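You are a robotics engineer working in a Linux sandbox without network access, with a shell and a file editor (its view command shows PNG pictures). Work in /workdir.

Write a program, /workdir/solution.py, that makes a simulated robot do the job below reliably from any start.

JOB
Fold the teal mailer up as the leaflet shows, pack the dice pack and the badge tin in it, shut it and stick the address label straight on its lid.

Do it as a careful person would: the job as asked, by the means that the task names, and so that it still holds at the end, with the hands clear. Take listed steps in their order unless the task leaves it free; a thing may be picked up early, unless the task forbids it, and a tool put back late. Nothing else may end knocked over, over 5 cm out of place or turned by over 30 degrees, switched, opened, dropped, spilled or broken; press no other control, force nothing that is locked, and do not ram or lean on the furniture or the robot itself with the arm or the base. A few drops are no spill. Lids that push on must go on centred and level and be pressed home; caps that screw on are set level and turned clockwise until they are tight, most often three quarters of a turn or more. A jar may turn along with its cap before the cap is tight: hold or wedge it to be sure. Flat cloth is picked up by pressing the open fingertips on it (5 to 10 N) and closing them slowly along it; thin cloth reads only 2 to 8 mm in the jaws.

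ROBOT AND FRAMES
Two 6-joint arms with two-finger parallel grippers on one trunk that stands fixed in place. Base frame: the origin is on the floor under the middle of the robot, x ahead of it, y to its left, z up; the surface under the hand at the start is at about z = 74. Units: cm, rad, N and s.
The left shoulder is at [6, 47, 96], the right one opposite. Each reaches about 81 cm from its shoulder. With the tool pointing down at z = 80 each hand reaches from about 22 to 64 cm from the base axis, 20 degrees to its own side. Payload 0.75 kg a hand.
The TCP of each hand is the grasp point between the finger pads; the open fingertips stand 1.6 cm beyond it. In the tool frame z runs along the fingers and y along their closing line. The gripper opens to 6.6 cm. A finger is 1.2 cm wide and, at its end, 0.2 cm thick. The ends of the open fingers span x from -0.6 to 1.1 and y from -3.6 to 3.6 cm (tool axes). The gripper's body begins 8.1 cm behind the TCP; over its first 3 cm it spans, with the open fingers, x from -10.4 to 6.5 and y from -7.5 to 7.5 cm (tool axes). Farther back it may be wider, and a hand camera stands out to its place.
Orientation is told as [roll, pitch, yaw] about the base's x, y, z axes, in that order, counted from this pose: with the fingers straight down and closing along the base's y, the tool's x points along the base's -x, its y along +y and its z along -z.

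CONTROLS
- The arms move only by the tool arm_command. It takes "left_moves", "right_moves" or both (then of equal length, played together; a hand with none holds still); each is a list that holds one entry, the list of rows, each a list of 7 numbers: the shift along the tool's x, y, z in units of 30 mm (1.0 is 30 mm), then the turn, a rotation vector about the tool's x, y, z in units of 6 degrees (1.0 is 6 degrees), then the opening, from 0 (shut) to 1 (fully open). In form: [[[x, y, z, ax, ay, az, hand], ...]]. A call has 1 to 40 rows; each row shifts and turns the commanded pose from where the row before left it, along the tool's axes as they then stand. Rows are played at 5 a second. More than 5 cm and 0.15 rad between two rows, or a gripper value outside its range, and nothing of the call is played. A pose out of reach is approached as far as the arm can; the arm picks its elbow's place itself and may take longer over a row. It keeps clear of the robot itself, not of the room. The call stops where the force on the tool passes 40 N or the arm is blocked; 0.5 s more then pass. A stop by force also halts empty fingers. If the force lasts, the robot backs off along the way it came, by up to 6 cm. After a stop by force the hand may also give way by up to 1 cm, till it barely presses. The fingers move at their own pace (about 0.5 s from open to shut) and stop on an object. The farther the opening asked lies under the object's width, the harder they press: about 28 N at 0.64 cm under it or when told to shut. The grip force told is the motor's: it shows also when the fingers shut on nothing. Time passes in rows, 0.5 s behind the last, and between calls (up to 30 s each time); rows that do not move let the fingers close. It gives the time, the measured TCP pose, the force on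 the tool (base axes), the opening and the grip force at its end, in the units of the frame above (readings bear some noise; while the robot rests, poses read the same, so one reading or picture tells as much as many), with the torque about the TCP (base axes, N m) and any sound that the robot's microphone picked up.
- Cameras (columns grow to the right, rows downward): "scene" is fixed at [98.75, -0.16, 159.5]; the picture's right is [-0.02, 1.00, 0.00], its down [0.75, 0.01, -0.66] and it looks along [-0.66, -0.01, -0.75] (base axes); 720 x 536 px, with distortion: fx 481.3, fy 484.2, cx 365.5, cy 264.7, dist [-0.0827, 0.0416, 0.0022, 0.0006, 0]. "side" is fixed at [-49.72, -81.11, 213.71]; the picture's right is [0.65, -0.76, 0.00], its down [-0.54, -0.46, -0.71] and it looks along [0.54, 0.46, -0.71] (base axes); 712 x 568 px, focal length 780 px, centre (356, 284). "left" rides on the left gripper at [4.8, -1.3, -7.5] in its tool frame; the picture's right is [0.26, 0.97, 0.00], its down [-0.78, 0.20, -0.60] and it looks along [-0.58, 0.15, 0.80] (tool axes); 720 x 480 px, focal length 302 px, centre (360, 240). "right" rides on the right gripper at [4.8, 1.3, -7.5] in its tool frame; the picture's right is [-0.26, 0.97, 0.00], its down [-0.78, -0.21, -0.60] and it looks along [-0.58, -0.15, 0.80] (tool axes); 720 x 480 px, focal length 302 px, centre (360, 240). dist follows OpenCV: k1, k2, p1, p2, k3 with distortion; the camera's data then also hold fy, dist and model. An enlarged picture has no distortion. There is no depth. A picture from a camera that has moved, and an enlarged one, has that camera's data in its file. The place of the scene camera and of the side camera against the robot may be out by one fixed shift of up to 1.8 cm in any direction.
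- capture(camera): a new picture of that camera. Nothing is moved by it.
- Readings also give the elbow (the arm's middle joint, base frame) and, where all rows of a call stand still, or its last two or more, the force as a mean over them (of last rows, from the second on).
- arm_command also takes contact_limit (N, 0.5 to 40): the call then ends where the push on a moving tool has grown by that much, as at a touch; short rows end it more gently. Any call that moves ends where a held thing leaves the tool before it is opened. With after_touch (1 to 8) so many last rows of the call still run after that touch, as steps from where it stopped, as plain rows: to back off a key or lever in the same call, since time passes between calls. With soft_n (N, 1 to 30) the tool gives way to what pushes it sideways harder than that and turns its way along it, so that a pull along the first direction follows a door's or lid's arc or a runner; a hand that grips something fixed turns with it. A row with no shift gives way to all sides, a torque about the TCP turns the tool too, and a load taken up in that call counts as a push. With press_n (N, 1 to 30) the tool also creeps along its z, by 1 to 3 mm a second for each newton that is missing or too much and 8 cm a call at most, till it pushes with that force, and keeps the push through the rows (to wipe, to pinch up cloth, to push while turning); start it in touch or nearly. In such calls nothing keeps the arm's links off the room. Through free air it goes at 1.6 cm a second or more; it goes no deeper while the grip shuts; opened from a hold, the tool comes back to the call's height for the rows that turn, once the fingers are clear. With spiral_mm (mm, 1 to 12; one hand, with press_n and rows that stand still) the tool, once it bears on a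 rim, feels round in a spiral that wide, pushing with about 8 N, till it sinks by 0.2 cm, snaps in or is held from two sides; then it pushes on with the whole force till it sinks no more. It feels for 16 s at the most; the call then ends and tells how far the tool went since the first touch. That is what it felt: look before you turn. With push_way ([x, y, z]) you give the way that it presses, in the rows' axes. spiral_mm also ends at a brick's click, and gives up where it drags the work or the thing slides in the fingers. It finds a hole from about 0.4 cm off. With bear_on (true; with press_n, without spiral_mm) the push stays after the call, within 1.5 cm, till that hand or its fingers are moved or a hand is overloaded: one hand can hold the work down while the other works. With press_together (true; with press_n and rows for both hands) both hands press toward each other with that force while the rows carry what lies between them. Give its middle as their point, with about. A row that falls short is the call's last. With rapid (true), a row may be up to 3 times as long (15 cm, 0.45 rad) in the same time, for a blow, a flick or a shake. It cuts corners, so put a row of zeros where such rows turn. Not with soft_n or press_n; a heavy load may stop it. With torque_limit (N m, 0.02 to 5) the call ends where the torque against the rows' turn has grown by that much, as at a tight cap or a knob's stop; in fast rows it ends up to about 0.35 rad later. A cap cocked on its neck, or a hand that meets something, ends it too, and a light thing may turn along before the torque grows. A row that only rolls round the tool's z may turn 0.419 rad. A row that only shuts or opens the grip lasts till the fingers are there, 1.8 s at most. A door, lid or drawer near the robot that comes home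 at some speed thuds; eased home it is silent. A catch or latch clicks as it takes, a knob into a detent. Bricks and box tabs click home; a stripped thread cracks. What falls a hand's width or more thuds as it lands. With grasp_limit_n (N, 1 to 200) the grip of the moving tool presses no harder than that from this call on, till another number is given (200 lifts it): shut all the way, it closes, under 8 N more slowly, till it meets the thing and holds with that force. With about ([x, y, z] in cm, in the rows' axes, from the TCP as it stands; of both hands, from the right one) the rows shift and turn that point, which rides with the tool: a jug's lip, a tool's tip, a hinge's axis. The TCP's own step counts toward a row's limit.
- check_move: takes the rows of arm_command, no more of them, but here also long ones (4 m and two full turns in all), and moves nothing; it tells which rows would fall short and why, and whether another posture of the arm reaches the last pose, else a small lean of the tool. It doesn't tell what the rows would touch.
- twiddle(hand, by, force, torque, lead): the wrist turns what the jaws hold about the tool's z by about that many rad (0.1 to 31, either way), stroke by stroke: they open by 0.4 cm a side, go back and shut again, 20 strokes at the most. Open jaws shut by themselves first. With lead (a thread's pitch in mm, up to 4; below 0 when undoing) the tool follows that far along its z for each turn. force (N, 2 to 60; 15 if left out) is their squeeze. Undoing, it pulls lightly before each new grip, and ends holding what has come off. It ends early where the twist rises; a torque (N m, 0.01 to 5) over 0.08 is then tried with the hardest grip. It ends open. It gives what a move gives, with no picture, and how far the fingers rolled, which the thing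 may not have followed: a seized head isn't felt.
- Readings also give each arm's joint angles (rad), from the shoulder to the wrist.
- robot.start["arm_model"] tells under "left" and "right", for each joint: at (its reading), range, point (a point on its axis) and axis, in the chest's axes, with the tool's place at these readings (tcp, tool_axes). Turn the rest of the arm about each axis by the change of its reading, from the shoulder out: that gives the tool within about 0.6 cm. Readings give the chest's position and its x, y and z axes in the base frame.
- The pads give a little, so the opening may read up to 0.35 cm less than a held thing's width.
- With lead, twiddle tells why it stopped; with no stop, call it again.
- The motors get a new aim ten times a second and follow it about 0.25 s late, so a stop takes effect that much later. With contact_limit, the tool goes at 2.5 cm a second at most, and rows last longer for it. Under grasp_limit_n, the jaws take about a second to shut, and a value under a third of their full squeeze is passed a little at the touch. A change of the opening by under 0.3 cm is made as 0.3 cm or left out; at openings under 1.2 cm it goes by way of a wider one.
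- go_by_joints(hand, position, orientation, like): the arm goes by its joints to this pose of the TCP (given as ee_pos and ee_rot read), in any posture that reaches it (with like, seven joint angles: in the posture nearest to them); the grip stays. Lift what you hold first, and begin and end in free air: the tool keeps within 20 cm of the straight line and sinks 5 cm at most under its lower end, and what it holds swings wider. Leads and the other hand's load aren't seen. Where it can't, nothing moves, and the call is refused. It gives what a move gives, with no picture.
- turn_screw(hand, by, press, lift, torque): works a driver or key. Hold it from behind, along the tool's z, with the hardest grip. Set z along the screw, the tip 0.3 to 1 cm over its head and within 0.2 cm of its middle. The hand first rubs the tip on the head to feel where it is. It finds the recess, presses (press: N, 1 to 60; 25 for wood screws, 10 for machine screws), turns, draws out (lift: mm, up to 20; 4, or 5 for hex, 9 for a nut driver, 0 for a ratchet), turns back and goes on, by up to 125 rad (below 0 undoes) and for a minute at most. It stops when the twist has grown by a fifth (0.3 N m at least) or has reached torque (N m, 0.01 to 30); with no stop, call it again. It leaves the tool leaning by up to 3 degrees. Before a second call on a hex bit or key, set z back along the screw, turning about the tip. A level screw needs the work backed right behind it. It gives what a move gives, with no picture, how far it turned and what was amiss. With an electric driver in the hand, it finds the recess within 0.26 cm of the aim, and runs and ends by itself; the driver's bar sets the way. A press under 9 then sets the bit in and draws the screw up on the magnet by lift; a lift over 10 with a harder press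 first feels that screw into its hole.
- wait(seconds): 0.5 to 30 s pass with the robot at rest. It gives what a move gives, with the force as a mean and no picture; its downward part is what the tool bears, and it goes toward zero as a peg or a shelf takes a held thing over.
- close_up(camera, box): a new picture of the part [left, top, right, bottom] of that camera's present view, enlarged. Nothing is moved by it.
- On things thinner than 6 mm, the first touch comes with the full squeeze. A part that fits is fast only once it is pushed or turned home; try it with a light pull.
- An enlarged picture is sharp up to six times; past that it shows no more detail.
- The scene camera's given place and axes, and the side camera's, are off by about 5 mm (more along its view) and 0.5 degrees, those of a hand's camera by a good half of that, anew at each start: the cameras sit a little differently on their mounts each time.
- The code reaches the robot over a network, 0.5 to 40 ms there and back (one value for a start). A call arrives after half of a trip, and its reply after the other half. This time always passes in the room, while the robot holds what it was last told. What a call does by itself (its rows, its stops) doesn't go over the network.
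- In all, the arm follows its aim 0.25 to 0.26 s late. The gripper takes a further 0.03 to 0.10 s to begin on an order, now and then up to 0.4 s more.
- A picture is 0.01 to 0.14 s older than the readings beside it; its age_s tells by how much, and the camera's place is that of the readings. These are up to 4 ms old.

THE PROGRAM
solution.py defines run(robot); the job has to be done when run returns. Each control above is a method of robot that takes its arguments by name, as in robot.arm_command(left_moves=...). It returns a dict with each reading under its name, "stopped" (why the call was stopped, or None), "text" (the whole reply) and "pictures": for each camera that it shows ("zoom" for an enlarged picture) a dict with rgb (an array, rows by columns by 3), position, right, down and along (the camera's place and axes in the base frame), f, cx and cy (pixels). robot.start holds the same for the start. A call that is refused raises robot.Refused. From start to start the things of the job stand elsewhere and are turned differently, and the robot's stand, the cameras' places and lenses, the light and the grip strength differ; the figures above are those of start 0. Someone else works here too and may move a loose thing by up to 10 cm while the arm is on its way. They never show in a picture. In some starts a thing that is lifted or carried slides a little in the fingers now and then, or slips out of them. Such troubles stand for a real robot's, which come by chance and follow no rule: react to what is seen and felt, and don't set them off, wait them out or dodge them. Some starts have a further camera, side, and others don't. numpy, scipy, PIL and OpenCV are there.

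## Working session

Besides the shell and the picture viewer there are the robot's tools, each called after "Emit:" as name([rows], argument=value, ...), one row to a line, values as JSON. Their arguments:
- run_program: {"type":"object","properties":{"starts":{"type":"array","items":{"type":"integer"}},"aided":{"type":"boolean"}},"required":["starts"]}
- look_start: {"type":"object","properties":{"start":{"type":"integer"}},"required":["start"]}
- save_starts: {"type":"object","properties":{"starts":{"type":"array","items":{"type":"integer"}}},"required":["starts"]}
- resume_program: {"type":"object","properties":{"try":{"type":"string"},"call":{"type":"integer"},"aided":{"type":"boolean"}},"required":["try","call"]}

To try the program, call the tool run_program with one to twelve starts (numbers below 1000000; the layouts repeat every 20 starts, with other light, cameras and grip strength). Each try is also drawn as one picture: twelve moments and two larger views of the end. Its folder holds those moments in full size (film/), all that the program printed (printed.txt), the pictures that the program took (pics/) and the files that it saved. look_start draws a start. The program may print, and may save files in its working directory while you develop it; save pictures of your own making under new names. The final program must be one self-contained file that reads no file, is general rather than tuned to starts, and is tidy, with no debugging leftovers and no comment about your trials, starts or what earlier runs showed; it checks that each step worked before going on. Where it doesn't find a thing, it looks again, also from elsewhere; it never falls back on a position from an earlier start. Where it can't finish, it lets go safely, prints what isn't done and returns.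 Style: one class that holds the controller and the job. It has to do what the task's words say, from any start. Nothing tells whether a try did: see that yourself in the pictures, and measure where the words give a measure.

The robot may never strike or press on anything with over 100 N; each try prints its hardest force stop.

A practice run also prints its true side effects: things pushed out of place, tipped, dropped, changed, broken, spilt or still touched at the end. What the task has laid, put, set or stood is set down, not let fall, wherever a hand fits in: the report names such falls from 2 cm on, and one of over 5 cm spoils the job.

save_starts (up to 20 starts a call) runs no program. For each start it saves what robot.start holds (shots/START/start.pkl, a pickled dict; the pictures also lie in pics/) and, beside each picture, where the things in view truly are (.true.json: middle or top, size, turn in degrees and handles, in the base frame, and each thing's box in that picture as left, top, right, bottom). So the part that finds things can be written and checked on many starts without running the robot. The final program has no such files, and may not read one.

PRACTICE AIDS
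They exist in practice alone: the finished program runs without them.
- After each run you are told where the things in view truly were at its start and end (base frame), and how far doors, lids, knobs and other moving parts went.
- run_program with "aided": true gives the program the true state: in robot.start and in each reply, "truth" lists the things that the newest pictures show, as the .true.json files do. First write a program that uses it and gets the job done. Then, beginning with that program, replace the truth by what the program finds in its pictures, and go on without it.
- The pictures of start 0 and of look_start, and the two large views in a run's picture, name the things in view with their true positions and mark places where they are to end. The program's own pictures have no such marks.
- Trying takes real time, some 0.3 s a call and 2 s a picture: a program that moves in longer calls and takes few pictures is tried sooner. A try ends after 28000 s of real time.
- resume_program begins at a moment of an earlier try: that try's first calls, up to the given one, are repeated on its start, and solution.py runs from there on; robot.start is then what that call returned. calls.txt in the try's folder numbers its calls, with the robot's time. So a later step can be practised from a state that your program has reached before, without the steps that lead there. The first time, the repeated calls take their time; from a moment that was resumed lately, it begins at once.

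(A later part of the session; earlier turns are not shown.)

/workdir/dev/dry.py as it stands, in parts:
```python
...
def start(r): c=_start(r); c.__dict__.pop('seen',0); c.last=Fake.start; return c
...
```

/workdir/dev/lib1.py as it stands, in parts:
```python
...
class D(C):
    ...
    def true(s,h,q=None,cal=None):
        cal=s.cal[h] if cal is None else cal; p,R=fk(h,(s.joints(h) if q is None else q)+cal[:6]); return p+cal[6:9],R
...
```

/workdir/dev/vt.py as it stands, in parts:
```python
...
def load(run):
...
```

```bash
cd /workdir/dev; for f in e18.py e19.py e20.py e21.py e22.py b.py dry.py geom.py vt.py l m kin.py; do echo "#### $f"; cat $f; done
```

```text
#### e18.py
def grip_front(c,X=6):
    R=ori(1,18,0,90); p=lambda z:np.array([X,-5.4,3.6])+R[:,2]*-(z-3.6)
    c.mv(right=[K(p(9),R,.55,side=0),K(p(3.6),n=4),K(g=0,n=4),K(n=2),K(F=-10*Z,n=3)]); c.sb('right','front grip')
def rest(c): curl(c,-1); catch(c,-1); seat(c,-1); c.ang.update(outerL=90,topL=90,innerL=90,fearL=90,bearL=90,front=88,back=88); c.busy=[]
def left_wall(c):
    unhold(c,1,4); c.mv(right=[K((14,-3,10))]); c.sw(right=K((9,-5.4,11),ori(1,18,0,90),.55)); grip_front(c); c.tr('held',('scene','right'),sync=True); c.ang.update(front=90,back=87)
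    c.sw(left=K((-23,0,7),ori(-1,18),.7,side=0))
    wall_up(c,-1); top_fold(c,-1); curl(c,-1); catch(c,-1); seat(c,-1); c.ang.update(outerL=90,topL=90,innerL=90,fearL=90,bearL=90,front=88,back=88); c.busy=[]
def curl(c,s):
    h=hand(s); P=lambda x,z,y=-1:(s*x,y,z); V=lambda x,z:np.array([-s*x,0,z]); cams=('scene',hand(-s))
    R=ori(s,20,16); c.mv(**{h:[K(P(15,13),R,1.,side=-low(R)),K(P(14.5,10))]+[K(P(x,z),ori(s,a,b),g,F=V(*F),n=3) for x,z,a,b,g,F in((11,9.8,20,16,1,(.5,0)),(8,9,18,20,1,(.8,-.3)),(6,7.5,16,23,1,(.5,-.8)),(4.8,5.8,14,25,1,(0,-1.5)),(4.6,3.8,12,26,.95,(-.7,-2)),(5.3,2.2,8,26,.78,(-1.5,-1.5)),(6.5,1.5,3,26,.55,(-1,0)))]}); c.sb(h); c.tr('',cams)
    mark(c,'straddled')
def catch(c,s):
    h=hand(s); P=lambda x,z,y=-1:(s*x,y,z); cams=('scene',hand(-s))
    c.mv(**{h:[K(P(8.6,1.5),ori(s,0,26),.36,F=0,side=0,n=3)]}); c.sb(h); c.tr('near',cams)
    c.mv(**{h:[K(P(9,1.5),g=0,n=5),K(n=5)]}); c.sb(h,c.last[h+'_finger_force']); c.tr('squeezed',cams)
    for z,F in((1.2,8),(1,14)): c.mv(**{h:[K(P(9,z),F=-F*Z,n=6)]}); c.sb(h,(c.last[h+'_ft_force'],c.last[h+'_finger_force'])); c.tr('down',cams)
    c.mv(**{h:[K(c.pt(h),F=0,n=3),K(g=.4,n=3),K(P(9,8.5,-4))]},opt=dict(grasp_limit_n=200)); c.tr('released',cams,sync=True); mark(c,'rolled')
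#### e19.py
def carry(c,goal,hands=('left',)):
    o,B=c.B(); d=B.T@np.r_[np.array(goal[:2])-c.box[:2],0]; a=goal[2]-c.box[2]; n=int(max(2,np.linalg.norm(d)/1.2,abs(a)/.06))
    P={h:(c.want(h),c.aim(h)[1]) for h in hands}; c.moving=True
    c.mv(**{h:[K(F=-1*Z if h=='left' else None)]+[K(d*u+rz(a*u)@p,rz(a*u)@R) for u in np.arange(1,n+1)/n]+[K(F=-10*Z if h=='left' else None,n=2)] for h,(p,R) in P.items()}); c.box=np.array(goal,float)
    c.moving=False; c.sb('left','carried'); c.tr('carried',sync=True)
def grip_left(c):
    R=ori(-1,0,30); p=lambda z:np.array([-9,-1,3.8])-R[:,2]*z
    c.mv(left=[K(p(6),R,.45,side=0),K(p(0),n=4),K(g=0,n=3),K(n=2),K(F=-10*Z,n=3)]); c.sb('left','left grip')
def swap(c):
    c.mv(right=[K(F=0,n=2),K(g=.5,n=3),K(c.want('right')+[2,0,7])]); grip_left(c); c.mv(right=[K((16,-9,10))]); carry(c,(40,9,-np.pi/2)); mark(c,'P3')
def right_ears(c): c.ang.update(fearR=-31,bearR=-38); ears(c,1)
def right_wall(c):
    c.sw(right=K((23,0,7),ori(1,18),.7,side=0)); wall_up(c,1); carry(c,(37,2,-np.pi/2),H); top_fold(c,1); curl(c,1); catch(c,1); seat(c,1); c.ang.update(outerR=90,topR=90,innerR=90,fearR=90,bearR=90); c.busy=[]
#### e20.py
def let_go(c):
    c.mv(left=[K(F=0,n=2),K(g=.4,n=3),K(P_(-9,-4.5,10))],right=[K(P_(18,-6,14))]); c.tr('free',sync=True); mark(c,'folded')
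def P_(*a): return np.array(a,float)
def pack(c):
    h='left'; T=c.tr('items'); T=T or {'dice pack':dict(centre=[39.8,39.2,74.9],yaw=-36),'badge tin':dict(centre=[49.3,39.2,74.8])}
    for name,X,w in(('badge tin',3.3,4.7),('dice pack',-3.3,3.7)):
        o,B=c.B(); t=T[name]; p=B.T@(np.array(t['centre'])+[*c.gauge[:2],0]-o); p[2]=.75; R=ori(-1,0,14,180)
        a=t.get('yaw',0)-np.degrees(c.box[2])-90; best=None
        for k in ((a,a+180) if w<4 else range(-90,91,15)):
            try: q=c.solve(h,p,Rz(k)@R,c.q[h])
            except ValueError: continue
            sc=min(3.05-abs(q[5]),.8)+min(q[2],.9)-.1*abs(q[5]+2.3)
            if best is None or sc>best[0]: best=(sc,k,q)
        k=best[1]; log(best)
        Q=Rz(k)@R; c.mv(left=[K((-17,-5,13))]); c.sw(left=K(p+Z*10,Q,1.,side=0))
        c.mv(left=[K(p+Z*3),K(p,n=4),K(n=2),K(g=0,n=4),K(n=2)]); c.sb(h,name); c.mv(left=[K(p+Z*10)])
        c.sw(left=K((-14,-3,11),R)); e=P_(X,-.5,1.1)
        c.mv(left=[K(e+[0,-1,9]),K(e+Z*2),K(e,n=4),K(n=2)]); c.sb(h); c.mv(left=[K(g=(w+1)/6.6,n=3),K(n=2),K(e+[0,-1.5,8])]); t=c.tr('put',('scene',h)).get(name); log(t and t['centre'])
    c.mv(left=[K((-16,-5,14))]); mark(c,'packed')
def grip_tuck(c,s):
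    h=hand(s); R=ori(s,20,0,90) if s>0 else ori(s,12,0,-90); p=lambda z:P_(s*2.5,5.4,18.6)-R[:,2]*z
    c.sw(**{h:K((s*20,-3,21),R,.8,side=0)}); c.mv(**{h:[K((s*12,3,24.5)),K(p(5.5)),K(p(0),n=4),K(g=0,n=5),K(n=2),K(F=-6*Z,n=3)]}); c.sb(h,'tuck grip')
def drop_tuck(c,s):
    h=hand(s); c.mv(**{h:[K(F=0,n=2),K(g=.6,n=3),K(c.want(h)+[s*2,0,5.5]),K((s*18,0,22))]})
def wing(c,s):
    h=hand(s); name='wing'+'LR'[s>0]; c.busy=[name]
    def at(e,off=.5,r=3.5):
        Q,o=frames({**c.ang,name:e})[name]; return o+Q@[s*(8.22+r),16.6,-off],Q[:,2]
    R=side(s,55,10,15); R2=side(s,55,35,15)
    c.sw(**{h:K((s*18,5,13),R,0,side=0)})
    c.mv(**{h:[K(at(-20,2,7)[0]),K(at(-10,1.3)[0])]+[K(at(e)[0],side(s,55,np.interp(e,[60,160],[10,30]),15),F=at(e)[1]*np.interp(e,[0,20],[0,1.6])) for e in np.linspace(0,168,18)]}); c.sb(h,name); c.tr(name,('scene',h,hand(-s)))
    c.call('wait',seconds=4)
    c.mv(**{h:[K(at(e)[0],F=0) for e in np.linspace(168,80,5)[1:]]+[K(at(80,7)[0]+Z*2)]}); c.ang[name]=92; c.busy=[]; c.tr('',('scene',h),sync=True)
def wings(c):
    c.ang.update(back=89,front=89); grip_tuck(c,1); wing(c,-1); drop_tuck(c,1); grip_tuck(c,-1); wing(c,1); mark(c,'wings')
def tuck(c):
    h='left'; c.busy=['tuck']; c.mv(right=[K((20,-3,12))]); R=ori(-1,12,0,-90)
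    def at(f,t):
        Q,o=frames({'back':90,'lid':f,'tuck':t})['tuck']; return o+Q@[-2.5,23.85,.15],Rx(f+t)@R
    c.mv(left=[K(*at(f,t)) for f,t in zip(np.linspace(0,-8,12),np.linspace(0,88,12))]); c.sb(h); c.tr('tuck',('scene','right')); c.call('wait',seconds=3)
    t,Q=at(-4,50); c.mv(left=[K(*at(-6,70),F=0),K(t,Q),K(g=.5,n=3),K(t-Q[:,2]*5.5)]); c.ang.update(tuck=48,lid=-3); c.busy=[]; c.tr('free',('scene','right'),sync=True); mark(c,'tuck')
#### e21.py
def wedge(f,t,r1=3,r2=3,X=-2.5):
    F=frames({'back':89,'lid':f+1,'tuck':t}); (Q,o),(Q2,o2)=F['lid'],F['tuck']
    return o+Q@[X,21.73-r1,0],o2+Q2@[X,21.73+r2,0],Q[:,2],Q2[:,2]
def strip(c,s=1):
    h=hand(s); R=ori(s,42,0); c.sw(**{h:K((s*16,-1,12),R,0,side=0)}); c.mv(**{h:[K((s*9.6,0,8),side=low(R)),K((s*9.05,0,6.9),n=2),K((s*9.05,0,6.22),n=3),K(F=-9*Z,n=4)]}); c.sb(h,'strip')
def shut(c):
    h='left'; cams=('scene','right'); c.busy=['tuck','lid']; c.ang.update(tuck=43,lid=3)
    strip(c); c.tr('held',cams,sync=True)
    O=lambda b:ori(-1,6,b,-90); R=O(0); fs=int(np.sign(-R[1,1]))
    c.mv(left=[K((-2.5,-3,23),O(45),1.,side=0),K((-2.5,3.5,23),O(5))])
    def both(f,t,r,F=0):
        A,B,nl,nt=wedge(f,t,r,r); d=A-B; R=O(np.degrees(np.arctan2(d[2],d[1]))); return K((A+B)/2,R,np.linalg.norm(d)/6.6,side=0,F=F*R[:,2],n=2)
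    c.mv(left=[K(wedge(f,t,3,3.3)[1],O(b),g,n=4,side=fs,F=-F*Z) for f,t,b,g,F in((3,43,0,1,0),(6,70,-3,1,2),(9,95,-8,.95,3),(10,112,-12,.75,3))]); c.sb(h); c.tr('curled',cams)
    for f in(20,35,50,60,67):
        c.mv(left=[both(f-5,128,3.2,3),both(f,128 if f<65 else 122,3.2 if f<65 else 2.9,3)]); c.sb(h); c.tr(f,cams)
    mark(c,'entered'); press(c)
def press(c):
    h='left'; cams=('scene','right'); O=lambda b:ori(-1,6,b,-90); R=O(0); fs=int(np.sign(-R[1,1]))
    A=lambda f:wedge(f,90,2.6)[0]
    for f,b,F in((73,25,1),(79,12,1),(85,0,2),(90,-8,3),(92,-10,6)): c.mv(left=[K(A(f),O(b),F=-F*Z,n=4,side=-fs)]); c.sb(h); c.tr(f,cams)
    c.call('wait',seconds=6); c.mv(left=[K(A(88),F=0,n=2),K(A(90)+[0,-1,7])]); c.tr('let go',cams); c.call('wait',seconds=10); c.tr('later',cams)
    c.mv(right=[K(F=0,n=2),K((13,0,11))]); c.ang.update(lid=90,tuck=90); c.busy=[]; c.tr('end',cams,sync=True); mark(c,'shut')
#### e22.py
def lab_frame(c):
    T=c.tr('label'); t=T.get('address label',dict(centre=[34.6,-36.4,81.5],yaw=-88)); o,B=c.B()
    return B.T@(np.array(t['centre'])+[*c.gauge[:2],0]-o),Rz(t['yaw']-np.degrees(c.box[2]))
def lab_look(c):
    p,L=lab_frame(c); log(p)
    c.mv(right=[K((18,0,16))]); c.sw(right=K(p+L@[0,-1,9],L@ori(1,0,0,180),1.,side=0)); c.tr('a',('right',))
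    c.sw(right=K(p+L@[7,-3,4],L@ori(1,55,0,90),1.,side=0)); c.tr('b',('right',))
    c.call('close_up',camera='scene',box=[390,190,480,260])
def lab_pick(c):
    p,L=lab_frame(c); h='right'; R=L@Rz(-20)@ori(1,72,0,0); g=p+L@[2.9,-2.6,0]; d=unit(R[:,2]*[1,1,0]); c.grasp=(g,R,L)
    def see(tag):
        T=c.tr(tag,('right','left')); t=T.get('address label'); log(t and (t['centre'],t['yaw'],t['tilt'],t['foot_top_z'])); c.sb(h)
    c.sw(left=K((-4,-3,16),ori(-1,55,0,0),1.,side=0))
    c.mv(right=[K((18,0,16))]); c.sw(right=K(g-d*5+Z*9,R,.4,side=0)); c.mv(right=[K(g-d*3),K(g,n=5),K(n=2)]); see('around')
    c.mv(right=[K(g=0,n=4),K(n=3)]); see('pinched'); mark(c,'label pinched')
    for z,y in((1,0),(2.5,0),(5,.5),(8,0)): c.mv(right=[K(g+L@[0,y,z],n=5)]); see(z)
    mark(c,'label up')
def lab_put(c):
    h='right'; top=6.1; C=P_(1.8,-.3,top); g=C+[2.9,-2.6,0]; O=lambda lean:Rz(-20)@ori(1,lean,0,0); u=unit([-6.9,6.1,0]); c.busy=list(PANELS)
    def see(tag,cams=('right','left','scene')):
        T=c.tr(tag,cams); t=T.get('address label'); o,B=c.B()
        if t: log(B.T@(np.array(t['centre'])+[*c.gauge[:2],0]-o),round(t['yaw']-np.degrees(c.box[2]),1),t['tilt'],t['foot_top_z'])
    c.mv(left=[K((-8,-2,13),ori(-1,35,0,90),0)],right=[K(g+[8,0,8]),K(g+u*.6+Z*6,O(80))]); see('above')
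    for z in(3.5,2.5,1.6,1.): c.mv(right=[K(g+u*(9.2-np.sqrt(9.2**2-min(z,3.3)**2))+Z*z,O(80 if z>1.2 else 78),n=4)]); c.sb(h); see(z,('left',))
    mark(c,'label down')
    R=ori(-1,25,0,0); P=lambda x,y,z=0:C+[x,y,z]
    c.mv(left=[K(P(-2,1.5,4),R,0,side=low(R)),K(P(-2,1.5,1),n=2),K(P(-2,1.5),F=-3*Z,n=4),K(P(0,-.3),n=4)]); c.sb('left'); see('pressed')
    c.mv(right=[K(g=.15,n=3,side=low(O(80)))]); see('open'); c.mv(right=[K(c.want(h)+Rz(-20)@[3,0,0],n=6)]); see('out'); c.mv(right=[K(g+[10,-3,6])])
    c.mv(left=[K(F=0,n=2),K(P(-2,0,5))]); see('free'); mark(c,'label free')
    c.sw(right=K((3,-2,13),ori(1,0,0,180),1.,side=0),left=K((-16,-2,14),R)); see('look',('right',))
#### b.py
import sys,pickle,base64,glob
e=sys.argv[1]; st=''
if len(sys.argv)>2:
    rec=pickle.load(open(glob.glob(f'/workdir/runs/{sys.argv[2]}*')[0]+'/rec.pkl','rb')); r=[x for x in rec if x['n']==int(sys.argv[3])][0]
    st=base64.b64encode(pickle.dumps(r['state'])).decode()
open('/workdir/solution.py','w').write(''.join(open(f'/workdir/dev/{f}.py').read() for f in('lib0','kin','lib1',*e.split(',')))+f'\nSTATE={st!r}\nSTAGES={sys.argv[4].split(",") if len(sys.argv)>4 else []}\n')
#### dry.py
# dry run of solution.py (built with a STATE): checks joint limits and clearance against c.ang
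import os,sys,traceback
src=open('/workdir/solution.py').read(); os.chdir('/tmp'); exec(src); exec(open('/workdir/dev/geom.py').read())
LIM=float(sys.argv[1]) if len(sys.argv)>1 else .6
SEEN=set()
class Fake:
    start={h+k:v for h in H for k,v in(('_ee_pos',[30,0,100]),('_ee_rot',[0,0,0]),('_width',6.),('_ft_force',0),('_finger_force',0),('_joint angles',[0]*7))}
def _call(s,name,**k): s.n+=1; return dict(stopped=None,text='',pictures={},truth=[])
_drive=E.drive
def drive(s,h,qs,gs,*a):
    s.dry[h]=list(zip(qs,gs)); return _drive(s,h,qs,gs,*a)
def play(s,paths,**k):
    n=max(len(v) for v in s.dry.values()); best={}; o,B=s.B(); s.n+=(n+39)//40
    line=[f.lineno for f in traceback.extract_stack() if f.name not in('play','mv','sw','swing','hold','unhold','pry')][-1]
    for i in list(range(0,n,2))+[n-1]:
        hands={}
        for h in H:
            q,g=s.dry[h][min(i,len(s.dry[h])-1)] if h in s.dry else (s.q[h],s.g[h]); p,R=s.true(h,q); hands[h]=(B.T@(p+R@TIP-o),B.T@R,g)
        for k_,v in clear(hands,getattr(s,'ang',{}),s.box,LIM).items():
            if (getattr(s,'moving',0) and k_[2] in PANELS) or k_[2] in getattr(s,'busy',()) or (k_[1].startswith('fing') and v>.15): continue
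            k_=f'{k_[0]}.{k_[1][:4]}/{k_[2]}'
            if k_ not in best or v<best[k_][0]: best[k_]=(v,i)
    lim=[f'{h[0]}q{j}={q[j]:.2f}' for h in s.dry for j in range(6) for q in [max((q for q,g in s.dry[h]),key=lambda q:max(LO[j]-q[j],q[j]-HI[j]))] if min(q[j]-LO[j],HI[j]-q[j])<.2]
    lim+=[f'{h[0]}sing={m:.2f}' for h in s.dry for m in[min(abs(q[4]) for q,g in s.dry[h])] if m<.3]+[f'{h[0]}elbow={m:.2f}' for h in s.dry for m in[min(q[2] for q,g in s.dry[h])] if m<.6]
    lim+=[f'{h[0]}jump={m:.2f}' for h in s.dry if len(s.dry[h])>1 for m in[np.abs(np.diff([q for q,g in s.dry[h]],axis=0)).max()] if m>.35]
    best={k:v for k,v in best.items() if (k,v[0]) not in SEEN}; SEEN.update((k,v[0]) for k,v in best.items())
    if best or lim: print(s.n,src.split('\n')[line-1].strip()[:36],'|',n,' '.join(f'{k}={v}@{i}' for k,(v,i) in best.items()),*lim)
    for h,v in s.dry.items(): s.g[h]=v[-1][1]
    s.dry={}; return dict(stopped=None,text='')
E.seen=type('A',(),dict(get=lambda *a:50))(); E.dry={}; C.call=_call; E.drive=drive; E.play=play; E.tr=lambda s,*a,**k:{}; E.sb=lambda s,*a,**k:None; E.pt=E.want; E.keep=lambda s:None; DRY=True
D.joints=lambda s,h:s.q[h]
_start=start
def start(r): c=_start(r); c.__dict__.pop('seen',0); c.last=Fake.start; return c
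log=lambda *a:print(*a) if isinstance(a[0],str) and a[0]=='EXC' else None
run(Fake())
#### geom.py
from scipy.spatial import cKDTree
def _box(x,y,z,d=.6):
    g=np.stack(np.meshgrid(*[np.linspace(a,b,max(2,int(abs(b-a)/d)+1)) for a,b in(x,y,z)],indexing='ij'),-1); m=np.ones(g.shape[:3],bool); m[1:-1,1:-1,1:-1]=0; return g[m]
def hand_pts(h,g):
    P={}
    for s in(1,-1):
        F=[]
        for d in np.arange(0,9.7,.4):
            e=min(d,6.7); F.append(_box((-.18-.33*e,.8+.22*e),(g*3.3+.06*e,g*3.3+.25+.3*e),(1.6-d,1.6-d),.5)*[1,s,1])
        F=np.vstack(F); P['tip%+d'%s]=F[F[:,2]>.5]; P['fing%+d'%s]=F[F[:,2]<=.5]
    P['rail']=_box((-1.8,1.8),(-7.5,7.5),(-10.8,-8.1)); P['body']=_box((-3,3),(-3,3),(-23,-10.8),1)
    P['cam']=_box((2,6.5),(1.28*SG[h]-1.5,1.28*SG[h]+1.5),(-10.5,-7.4)); P['big']=np.vstack([_box((-10.4,-6),(-2.3,2.3),(-13,-8.1)),_box((-6,-2),(-2,2),(-14,-11))])
    return P
def poly_dist(P,poly):
    A=np.array(poly,float); B=np.roll(A,-1,0); E=B-A; Q=P[:,None,:2]-A; t=np.clip((Q*E).sum(2)/(E*E).sum(1),0,1); d=np.linalg.norm(Q-t[...,None]*E,axis=2).min(1)
    y=P[:,1:2]; ins=(((A[:,1]>y)!=(B[:,1]>y))&(P[:,:1]<A[:,0]+(y-A[:,1])*E[:,0]/(E[:,1]+1e-12))).sum(1)%2==1
    return np.hypot(np.where(ins,0,d),P[:,2]-.15)-.15
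def feeder(X): return np.hypot(np.maximum(X[:,1]+27,0),np.maximum(X[:,2]-81.6,0))
def clear(hands,a,box=(31,0,-np.pi/2),lim=1.):
    """hands: h->(centre tip,R,g) in box frame; returns list of close pairs"""
    out={}; W={}; F=frames(a); B=rz(box[2])
    for h,(t,R,g) in hands.items():
        W[h]={k:(v-TIP)@R.T+t for k,v in hand_pts(h,g).items()}
        for k,P in W[h].items():
            if not k.startswith('tip'):
                out[h[0],k,'table']=P[:,2].min()
                for n,(Q,o) in F.items(): out[h[0],k,n]=poly_dist((P-o)@Q,PANELS[n][3]).min()
            X=P@B.T+[box[0],box[1],TABLE]
            out[h[0],k,'platform']=np.hypot(np.maximum(X[:,0]-18,0),np.maximum(X[:,2]-83.3,0)).min()
            out[h[0],k,'feeder']=feeder(X).min()
            out[h[0],k,'leaflet']=(62+.25*(X[:,2]-74)-X[:,0]).min()
    if len(W)==2:
        for k,P in W['left'].items():
            T=cKDTree(P)
            for j,Q in W['right'].items(): out['l',k,'r'+j]=T.query(Q)[0].min()-.3
    return {k:round(float(v),1) for k,v in out.items() if v<lim}
#### vt.py
# offline vision test on old (lib2) runs
import sys,glob,pickle,time
src=open('/workdir/src/a_base.py').read()+'class V:\n'+open('/workdir/src/c_vision.py').read()+'''
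    def true_pose(self,side,q,cal):
        p,R=arm_chain(side,q+cal[:6])[:2]; return p+cal[6:9],R
'''
exec(src)
AB={''.join(w[0] for w in {'front':'front wall','back':'back wall','tuck':'tuck flap'}.get(n,n.replace(' wing',' lid wing')).split()):n for n in NAMES[1:]}
def load(run):
    d=glob.glob(f'/workdir/runs/{run}*')[0]; rec=pickle.load(open(d+'/rec.pkl','rb')); pics=[p for p in sorted(glob.glob(d+'/pics/*.png')) if '/000_' not in p]
    caps=[r for r in rec if r['name'] in('capture','close_up')]; pics=pics[-len(caps):]; out=[]
    for r,p in zip(caps,pics):
        h=r['args']['camera']
        if h=='scene' or r['name']!='capture': continue
        nxt=[x for x in rec if x['n']>r['n'] and x['name']!='capture']; st=(nxt[0] if nxt else r)['state']
        f={n:0. for n in NAMES[1:]}; f.update({AB[k]:v for k,v in st.get('seen',{}).items() if k in AB}); T={t['name']:t for x in rec if r['n']-2<=x['n']<=r['n'] for t in x['r'].get('truth',[])}
        if 'teal mailer' not in T: continue
        m=T['teal mailer']; out.append(dict(n=r['n'],h=h,pic=p,q=np.delete(r['last'][h+'_joint angles'],2),cal=st['cal'],folds=f,pose=np.array([*m['centre'][:2],np.radians(m['yaw'])])+st['gauge']))
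    return out
v=V()
def view(o):
    v.cal={-1:o['cal']['left'],1:o['cal']['right']}; return v.make_view(-1 if o['h']=='left' else 1,o['q'],cv2.imread(o['pic'])[...,::-1])
def draw(w,pose,folds,reach=.2):
    im=np.ascontiguousarray(w['image'][...,::-1]).astype(np.uint8); im[w['hidden']>.5]//=2; im[...,2][w['hidden']>.5]+=40
    e=v.card_edges(w,pose,folds,reach); fr=v.card_frames(pose,folds); px=project(np.einsum('nij,nj->ni',fr[0][e[1]],e[0])+fr[1][e[1]],w['eye'],w['axes'])[0]
    for p,s in zip(px,e[4]): cv2.circle(im,tuple(np.round(p).astype(int)),2,(0,255,255) if s else (0,0,255),-1)
    return im
def sheet(ims,cols,w=480):
    ims=[cv2.resize(i,(w,w*2//3),interpolation=cv2.INTER_AREA) for i in ims]
    while len(ims)%cols: ims.append(ims[0]*0)
    cv2.imwrite('/workdir/v/a.png',np.vstack([np.hstack(ims[i:i+cols]) for i in range(0,len(ims),cols)]))
if __name__=='__main__':
    rng=np.random.default_rng(0); ims=[]
    for run in sys.argv[1:]:
        for o in load(run):
            w=view(o); t=time.time(); free=[n for n in('front','back') if abs(o['folds'][n])>3]
            p,f,s=v.fit_card([w],o['pose']+rng.normal(size=3)*[.5,.5,.03],o['folds'],free)
            print(run,o['n'],o['h'],np.round((p-o['pose'])*[1,1,57.3],2),{n:round(float(f[n]-o['folds'][n]),1) for n in free},s.sum(),len(s),round(time.time()-t,2))
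            im=draw(w,p,f); cv2.putText(im,f"{run} {o['n']}",(5,25),0,1,(0,0,255),2); ims.append(im)
    sheet(ims[:12],3)
#### l
#!/bin/bash
d=$(ls -d /workdir/runs/* | tail -1); echo $d; sed 's/,//g; s/-0\.0\b/0/g' $d/log.txt | cut -c1-260; grep -A30 Traceback $d/printed.txt | tail -8
#### m
#!/usr/bin/env python3
import sys,glob,cv2,numpy as np,os
# usage: m run cols scale [crop=x0,y0,x1,y1] names...
d=sorted(glob.glob('/workdir/runs/*'))[-1] if sys.argv[1]=='.' else glob.glob(f'/workdir/runs/{sys.argv[1]}*')[0]
cols=int(sys.argv[2]); w=int(sys.argv[3]); args=sys.argv[4:]; crop=None
if args[0].startswith('crop='): crop=list(map(int,args.pop(0)[5:].split(',')))
a=[]
for n in args:
    for f in sorted(glob.glob(f'{d}/{n}*.png' if '/' in n else f'{d}/pics/{n}*.png')):
        im=cv2.imread(f)
        if crop: im=im[crop[1]:crop[3],crop[0]:crop[2]]
        hh=a[0].shape[0] if a else int(w*im.shape[0]/im.shape[1])
        im=cv2.resize(im,(w,hh),interpolation=cv2.INTER_AREA if w<im.shape[1] else cv2.INTER_CUBIC); cv2.putText(im,os.path.basename(f)[:-4],(3,14),0,.5,(0,0,255),1); a.append(im)
while len(a)%cols: a.append(a[0]*0)
cv2.imwrite('/workdir/v/a.png',np.vstack([np.hstack(a[i:i+cols]) for i in range(0,len(a),cols)]))
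#### kin.py
L1,L2,L3,OFF=np.hypot(30,6),30.,20.,np.arctan2(6,30)
SG={'left':-1,'right':1}
LO=np.array([-3.054,-1.815,.035,-3.054,-1.833,-3.054]); HI=np.array([3.054,1.222,3.107,3.054,2.199,3.054])
T0=np.array([[0,0,1.],[0,1,0],[-1,0,0]])
def rx(a): c,s=np.cos(a),np.sin(a); return np.array([[1,0,0],[0,c,-s],[0,s,c]])
def ry(a): c,s=np.cos(a),np.sin(a); return np.array([[c,0,s],[0,1,0],[-s,0,c]])
def rz(a): c,s=np.cos(a),np.sin(a); return np.array([[c,-s,0],[s,c,0],[0,0,1]])
def chain(h,q):
    s=SG[h]; S=np.array([6,-47.*s,96])
    A=rz(s*q[0]); B=A@ry(q[1]); E=S+B@[6,0,30]; Cc=B@ry(q[2]-np.pi/2); W=E+Cc@[30,0,0]
    D=Cc@rx(s*q[3]); F=D@ry(q[4]); G=F@rx(s*q[5]); P=W+G@[20,0,0]
    axes=np.array([[0,0,s],A[:,1],A[:,1],s*Cc[:,0],D[:,1],s*F[:,0]]); pts=np.array([S,S,E,W,W,W])
    return P,G@T0,axes,pts
def fk(h,q): return chain(h,q)[:2]
def jac(h,q):
    P,R,a,p=chain(h,q); return np.vstack([np.cross(a,P-p).T,a.T])
def ik(h,p,R,near=None):
    s=SG[h]; w=np.array(p)-L3*R[:,2]-[6,-47.*s,96]; r=np.hypot(w[0],w[1]); d=np.hypot(r,w[2])
    if d>L1+L2-1e-6: return None
    hd=np.arctan2(w[1],w[0]); bend=np.arccos((d*d-L1*L1-L2*L2)/(2*L1*L2))
    q2=np.arctan2(r,w[2])-np.arctan2(L2*np.sin(bend),L1+L2*np.cos(bend))-OFF; q3=bend+OFF
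    M=(rz(hd)@ry(q2+q3-np.pi/2)).T@R@T0.T
    b=np.arccos(np.clip(M[0,0],-1,1)); a=np.arctan2(M[1,0],-M[2,0]); c=np.arctan2(M[0,1],M[0,2])
    wr=lambda x:(x+np.pi)%(2*np.pi)-np.pi
    qs=[np.array([s*hd,q2,q3,s*a,b,s*c]),np.array([s*hd,q2,q3,s*wr(a+np.pi),-b,s*wr(c+np.pi)])]
    if near is None: return qs[0]
    return min(qs,key=lambda q:np.abs(q-near).sum())
def q6(r,h): return np.delete(np.array(r[h+'_joint angles']),2)
```

View /workdir/v/a.png

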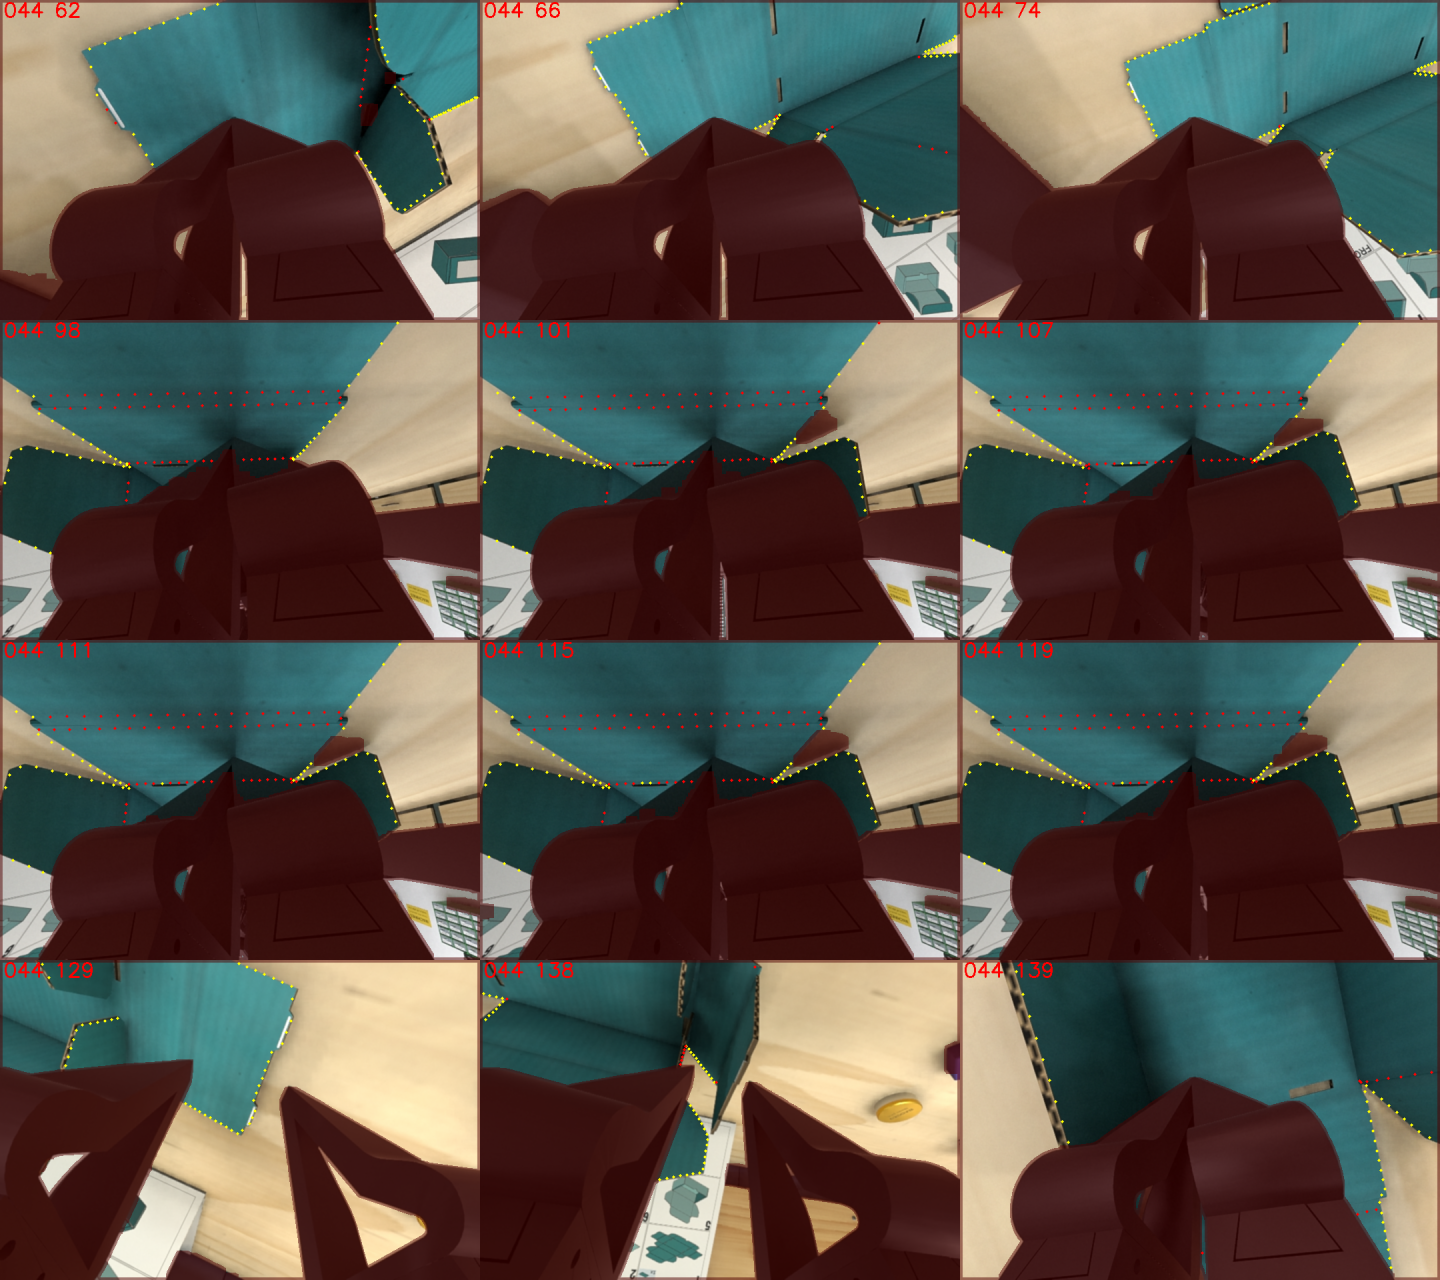

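```bash
cd /workdir; python3 - <<'E'
import json,glob,pickle,numpy as np
for s in range(20):
    T={}
    for f in glob.glob(f'shots/{s}/pics/*.true.json'):
        j=json.load(open(f)); j=j if isinstance(j,list) else j.get('things',j)
        for t in j: T[t['name']]=t
    st=pickle.load(open(f'shots/{s}/start.pkl','rb'))
    g=lambda n:(lambda t:'%5.1f %5.1f %4d'%(*t['centre'][:2],t.get('yaw',0)) if t else ' '*16)(T.get(n))
    print(s,'|'.join(g(n) for n in('teal mailer','dice pack','badge tin','address label')),np.round(st['left_ee_pos']),np.round(st['right_ee_pos']),np.round(st['pictures']['scene']['position']))
print(sorted(n for n in T if 'now' not in T[n])); print([k for k in st])
E
```

```text
0  31.5  -7.6  -61| 35.1  44.7   44| 57.7  34.7  121| 46.2 -41.4 -125 [ 32.  15. 102.] [ 34. -10. 104.] [ 99.  -0. 160.]
1  33.0  -3.9 -124| 53.3  37.1   18| 53.7  27.9  176| 40.5 -47.0  -75 [ 33.  13. 103.] [ 33. -13. 101.] [ 16. -85. 144.]
2  25.8   1.8  -92| 52.6  45.3   52| 37.6  32.7   99| 46.3 -43.8 -101 [ 39.  31. 105.] [ 28.  -5. 103.] [ 99.  41. 152.]
3  28.5   1.1  -72| 57.3  46.5  -69| 42.8  43.5   -7| 38.6 -39.0  -59 [ 34.  24. 104.] [ 29.  -4. 106.] [ 93.  66. 139.]
4  28.6  -1.1  -97| 24.8  27.8   49| 40.3  39.6 -103| 55.6 -47.4 -110 [ 38.  18. 101.] [ 34. -10. 100.] [-42. -77. 229.]
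5  29.9   8.6  -57| 63.8  30.3  175| 62.4  37.4   10| 57.3 -33.1  -76 [ 36.  22. 101.] [34. -9. 98.] [ 91.  59. 142.]
6  32.2  -1.2 -113| 42.4  33.5    9| 57.3  32.7  -35| 37.5 -49.5  -79 [ 33.  13. 103.] [ 34. -11.  98.] [  7. -89. 141.]
7  31.4  11.4 -105| 63.4  46.9    8| 38.7  37.7  -76| 55.1 -38.6 -109 [ 37.  32. 105.] [ 35.  -3. 100.] [ 84.  69. 150.]
8  32.4  -6.8  -72| 41.3  38.0  121| 61.4  34.7   97| 53.5 -45.6 -117 [45. 26. 98.] [ 32. -14. 105.] [  3. -50. 170.]
9  26.7   5.5  -69| 58.9  33.6  150| 47.9  32.9 -176| 58.4 -42.9  -69 [ 34.  25. 106.] [ 28.  -6. 106.] [ 72. -72. 151.]
10  29.0  -1.2  -55| 65.1  36.8  -30| 55.4  40.8   92| 34.9 -33.3 -106 [ 35.  23. 107.] [ 34. -11.  98.] [ 91.  34. 162.]
11  33.8 -10.4  -67| 42.5  27.6  -16| 57.0  22.4  125| 33.0 -58.3  -80 [ 34.  11. 100.] [ 43. -28. 103.] [ 92.  64. 176.]
12  25.9  -0.2 -101| 37.2  44.0    9| 55.6  44.3   43| 53.5 -39.3  -98 [ 39.  25. 103.] [35. -6. 99.] [103.  30. 153.]
13  29.9   2.8 -116| 37.8  39.6   93| 64.3  34.7   91| 43.0 -32.9 -124 [ 31.  17. 106.] [ 28.  -8. 108.] [ 90.  40. 156.]
14  32.6   1.7 -103| 39.8  39.2  -36| 49.3  39.2  -11| 34.6 -36.4  -88 [ 35.  23. 103.] [ 34. -10.  98.] [-94. 125. 213.]
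15  31.8  -5.1 -112| 36.4  32.5  113| 55.5  29.0   66| 41.0 -41.6 -119 [ 33.  13. 105.] [ 32. -15. 106.] [ 19. -80. 142.]
16  33.4   6.7  -95| 35.7  42.9  -21| 61.4  44.1 -141| 37.2 -42.1  -81 [ 40.  32. 106.] [34. -8. 98.] [ 16. -82. 144.]
17  27.7  -2.0  -76| 38.9  36.6  100| 62.2  31.9  169| 45.2 -48.6 -107 [ 36.  22. 105.] [ 32. -15. 104.] [ 13. -81. 152.]
18  31.9 -10.8 -100| 51.4  22.6  133| 57.1  33.7 -117| 44.9 -55.4 -116 [ 33.  13. 101.] [ 32. -15. 106.] [-16.  59. 196.]
19  26.3   1.6  -94| 56.9  47.5   98| 32.8  37.9  -72| 34.3 -36.1 -107 [35. 23. 99.] [ 28.  -6. 103.] [ 87. -37. 162.]
['address label', 'badge tin', 'dice pack', 'teal mailer', 'teal mailer inside']
['stopped', 'text', 'clock', 'left_ee_pos', 'left_ee_rot', 'left_ft_force', 'left_torque', 'left_width', 'left_finger_force', 'left_joint angles', 'left_elbow', 'right_ee_pos', 'right_ee_rot', 'right_ft_force', 'right_torque', 'right_width', 'right_finger_force', 'right_joint angles', 'right_elbow', 'chest position', 'chest axes', 'pictures', 'arm_model']
```

```bash
cd /workdir; for r in 044 046 047 048 051; do sed 's/,//g; s/-0\.0\b/0/g' runs/$r*/log.txt | grep -E ' T |pinch|grip|SOUND' | sed -E 's/\[[0-9. -]+\] -?[0-9]+ [0-9]+ ?//; s/tip \[[^]]*\] err \[[^]]*\]//' | grep -E '=| w |SOUND' | cut -c1-90 | tr '\n' ';' ; echo; echo; done
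```

```text
51 T start [32.6 0.1 74.2] -92.0 0 llw=-1.2;62 T over [32.6 0.1 74.1] -91.0 0 bw=161.6 lbe=-75.3 rbe=-75.3;66 T end [32.6 0.2 74.2] -91.0 0 bw=96.7 l=4.5 lbe=-38.2 rbe=-38.2 riw=0.1 rwt=-0.1;78 T pried [42.4 1.2 74.1] -91.0 0 bw=89.4 lfe=17.5;80 pinch l  w 0.17;81 T pinch [42.4 1.2 74.1] -91.0 0 fw=0.8 lfe=40.0;84 T released [42.4 1.2 74.1] -91.0 0 fw=17.3 lfe=19.5;90 T  [42.7 1.4 74.2] -91.0 0 fw=139.2 lfe=-2.4 rfe=-20.8 rwt=0.9;98 T over [42.7 1.3 74.1] -92.0 0 fw=158.6 lfe=-64.4 rfe=-64.4;101 T front [42.7 1.3 74.2] -92.0 0 fw=92.8 lfe=-30.8 rfe=-30.8;107 T fearL [42.9 1.2 74.2] -92.0 0 fw=83.9 lfe=161.5 low=-1.0 lwt=1.1;111 T  [42.9 1.2 74.2] -92.0 0 lfe=92.6 liw=1.2;115 T bearL [42.9 1.2 74.2] -92.0 0 bw=86.7 lbe=150.2;119 T  [42.9 1.2 74.2] -92.0 0 lbe=85.9;129 T pried [43.0 1.5 74.1] -92.0 0 fw=80.7 liw=-0.1 low=12.4 lwt=-0.4;132 T up [43.1 1.5 74.1] -92.0 0 lbe=90.1 liw=1.1 low=90.4 lwt=2.0;135 T held [42.9 1.5 74.1] -92.0 0 lbe=85.9 liw=4.9 low=49.2 lwt=75.7 row=1.0;139 T free [43.0 1.5 74.1] -92.0 0 liw=1.5 lwt=40.9;142 T  [42.9 1.6 74.2] -92.0 0 lbe=89.3 lfe=89.2 liw=91.3 low=88.8 lwt=72.6;146 T squeezed [43.0 1.5 74.2] -92.0 0 lfe=90.0 liw=110.7 low=90.0 lwt=68.8;149 T down [43.0 1.5 74.1] -92.0 0 liw=113.3 lwt=66.6;152 T released [43.0 1.5 74.1] -92.0 0 lbe=85.9 lfe=87.9 liw=66.0 low=51.5 lwt=42.4;155 T press [43.0 1.5 74.1] -92.0 0 lfe=91.1 liw=72.2 lwt=45.8;159 T seated [43.0 1.5 74.1] -92.0 0 lfe=92.7 liw=66.0 lwt=42.4;

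144 T start [42.8 1.6 74.2] -91.0 0 liw=1.4 low=47.7 lwt=40.7;147 T  [42.8 1.6 74.1] -90.0 0 lbe=89.5 liw=61.2 low=89.7 lwt=98.2;150 T near [42.6 1.7 74.2] -89.0 0 lfe=89.4 liw=64.5 low=89.0 lwt=96.5;153 T squeezed [42.8 1.6 74.2] -90.0 0 liw=106.7 low=89.8 lwt=73.5;159 T down [42.8 1.6 74.1] -90.0 0 liw=101.3 lwt=79.1;SOUND heard: click click;162 T released [42.7 1.6 74.2] -90.0 0 liw=99.0 lwt=80.2;165 T press [42.7 1.6 74.1] -90.0 0 l=1.6 liw=95.3 lwt=84.0;169 T seated [42.7 1.6 74.2] -90.0 0 l=3.7 liw=94.4 lwt=84.9;

170 T start [42.7 1.6 74.2] -90.0 0 l=3.7 liw=94.4 lwt=84.9;172 left grip l  w 0.84;175 T carried [40.8 9.0 74.3] -89.0 1 bw=88.3;181 T fearR [41.0 9.6 74.2] -88.0 0 rfe=167.2;185 T  [40.9 9.5 74.2] -88.0 0 rfe=95.7;193 T  [40.8 9.5 74.2] -88.0 0 lwt=85.7;198 T pried [40.7 9.5 74.2] -88.0 1 row=10.7 rwt=0;201 T up [40.7 9.5 74.3] -88.0 1 riw=1.3 row=88.3 rwt=2.6;203 T carried [38.3 2.8 74.2] -92.0 0 row=84.8;206 T held [38.2 2.6 74.1] -91.0 0 liw=93.6 lwt=86.9 row=51.3 rwt=77.8;210 T free [38.3 2.6 74.2] -91.0 0 rwt=42.2;213 T  [38.3 2.5 74.1] -91.0 0 rbe=-64.0 rfe=89.4 riw=74.6 row=88.4 rwt=83.5;216 T near [38.3 2.5 74.1] -91.0 0 rbe=-65.3 riw=80.1;219 T squeezed [38.3 2.5 74.1] -90.0 0 rbe=-71.0 riw=110.2 row=90.0 rwt=69.9;222 T down [38.3 2.5 74.1] -90.0 0 riw=103.6 rwt=76.7;SOUND heard: click click;225 T down [38.3 2.5 74.1] -90.0 0 riw=100.2 rwt=80.3;228 T released [38.3 2.5 74.1] -90.0 0 riw=99.2;231 T press [38.3 2.5 74.1] -90.0 0 riw=88.9 rwt=90.4;235 T seated [38.3 2.5 74.1] -90.0 0 riw=85.6 rwt=93.7;

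176 T start [40.7 9.0 74.3] -89.0 1 bw=88.3;182 T fearR [40.9 9.6 74.2] -88.0 0 rfe=167.0;186 T  [40.9 9.6 74.2] -88.0 0 rfe=95.5;190 T bearR [40.8 9.6 74.2] -88.0 0 rbe=-30.9;199 T pried [40.7 9.6 74.2] -88.0 0 lwt=85.8 row=10.3 rwt=-0.1;202 T up [40.7 9.6 74.3] -88.0 1 riw=1.2 row=88.1 rwt=2.6;204 T carried [38.4 2.7 74.2] -91.0 0 riw=2.1 row=84.8;207 T held [38.3 2.5 74.2] -91.0 0 liw=93.5 lwt=87.0 rbe=-38.5 riw=0.1 row=50.1 rwt=80.6;211 T free [38.4 2.5 74.2] -91.0 0 rwt=43.8;214 T  [38.4 2.5 74.1] -90.0 0 rbe=-63.9 rfe=89.3 riw=78.2 row=88.4 rwt=80.9;217 T near [38.4 2.4 74.1] -90.0 0 rbe=-64.9 riw=83.5;220 T squeezed [38.4 2.5 74.1] -90.0 0 rbe=-70.9 riw=110.3 row=90.0 rwt=69.8;226 T down [38.4 2.5 74.1] -90.0 0 riw=108.5 rwt=71.7;229 T released [38.4 2.4 74.1] -90.0 0 riw=106.4 rwt=72.6;SOUND heard: click click;232 T press [38.4 2.4 74.1] -90.0 0 riw=90.7 rwt=88.6;236 T seated [38.3 2.4 74.1] -90.0 0 riw=86.6 rwt=92.7;238 T free [38.1 2.0 74.1] -90.0 0 l=2.5 lwt=86.3;261 tuck grip r  w 0.17;266 T wingL [38.1 1.6 74.3] -90.0 1 l=4.5 llw=163.1 tf=-0.8;270 T  [38.1 1.6 74.2] -90.0 1 llw=95.1;273 tuck grip l  w 0.17;279 T wingR [38.0 1.8 74.2] -90.0 0 fw=89.5 l=3.4 rbe=-67.0 rlw=170.1;283 T  [38.0 1.8 74.2] -90.0 0 rlw=99.4;287 T tuck [38.3 1.8 74.6] -89.0 5 l=8.2 tf=77.5;291 T free [39.3 2.0 74.1] -89.0 0 l=4.8 tf=42.6;

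292 T start [39.3 2.0 74.1] -89.0 0 l=4.8 tf=42.6;300 T curled [39.4 2.0 74.1] -89.0 0 l=13.1 tf=109.6;303 T 20 [39.5 2.0 74.1] -90.0 0 bw=90.8 l=17.6 tf=116.2;306 T 35 [39.5 2.0 74.1] -90.0 0 l=32.1;309 T 50 [39.5 1.9 74.1] -90.0 0 l=48.4;312 T 60 [39.7 1.9 74.1] -91.0 0 l=63.4;315 T 67 [39.7 1.9 74.1] -91.0 0 bw=89.3 l=67.6;318 T 73 [39.7 1.9 74.1] -91.0 0 bw=91.0 l=70.2 tf=103.1;321 T 79 [39.7 1.9 74.1] -91.0 0 l=76.5 tf=100.3;324 T 85 [39.7 1.9 74.1] -91.0 0 l=82.7 tf=96.3;327 T 90 [39.7 1.9 74.1] -91.0 0 l=89.1 tf=90.5;330 T 92 [39.7 1.9 74.1] -91.0 0 l=91.3 tf=88.3;
```

```bash
cd /workdir; python3 - <<'E'
import json,glob,cv2,numpy as np
rows={n:[] for n in('dice pack','badge tin','address label')}
for s in range(20):
    for n in rows:
        best=None
        for f in glob.glob(f'shots/{s}/pics/*.true.json'):
            j=json.load(open(f)); j=j if isinstance(j,list) else j.get('things',j)
            for t in j:
                if t['name']==n and 'box' in t:
                    b=t['box']; a=(b[2]-b[0])*(b[3]-b[1])*(3 if 'left' in f or 'right' in f else 1)
                    if best is None or a>best[0]: best=(a,f,b)
        im=np.zeros((110,140,3),np.uint8)
        if best:
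            I=cv2.imread(best[1].replace('.true.json','.png')); b=best[2]; c=((b[0]+b[2])/2,(b[1]+b[3])/2); w=int(max(b[2]-b[0],b[3]-b[1])*2.2)
            im=cv2.resize(cv2.getRectSubPix(I,(w,w*11//14),c),(140,110)); cv2.putText(im,f"{s}{best[1].split('_')[-1][:2]}",(2,12),0,.45,(0,0,255),1)
        rows[n].append(im)
cv2.imwrite('v/a.png',np.vstack([np.hstack(v[i:i+10]) for v in rows.values() for i in(0,10)]))
E
```

```text
(no output)
```

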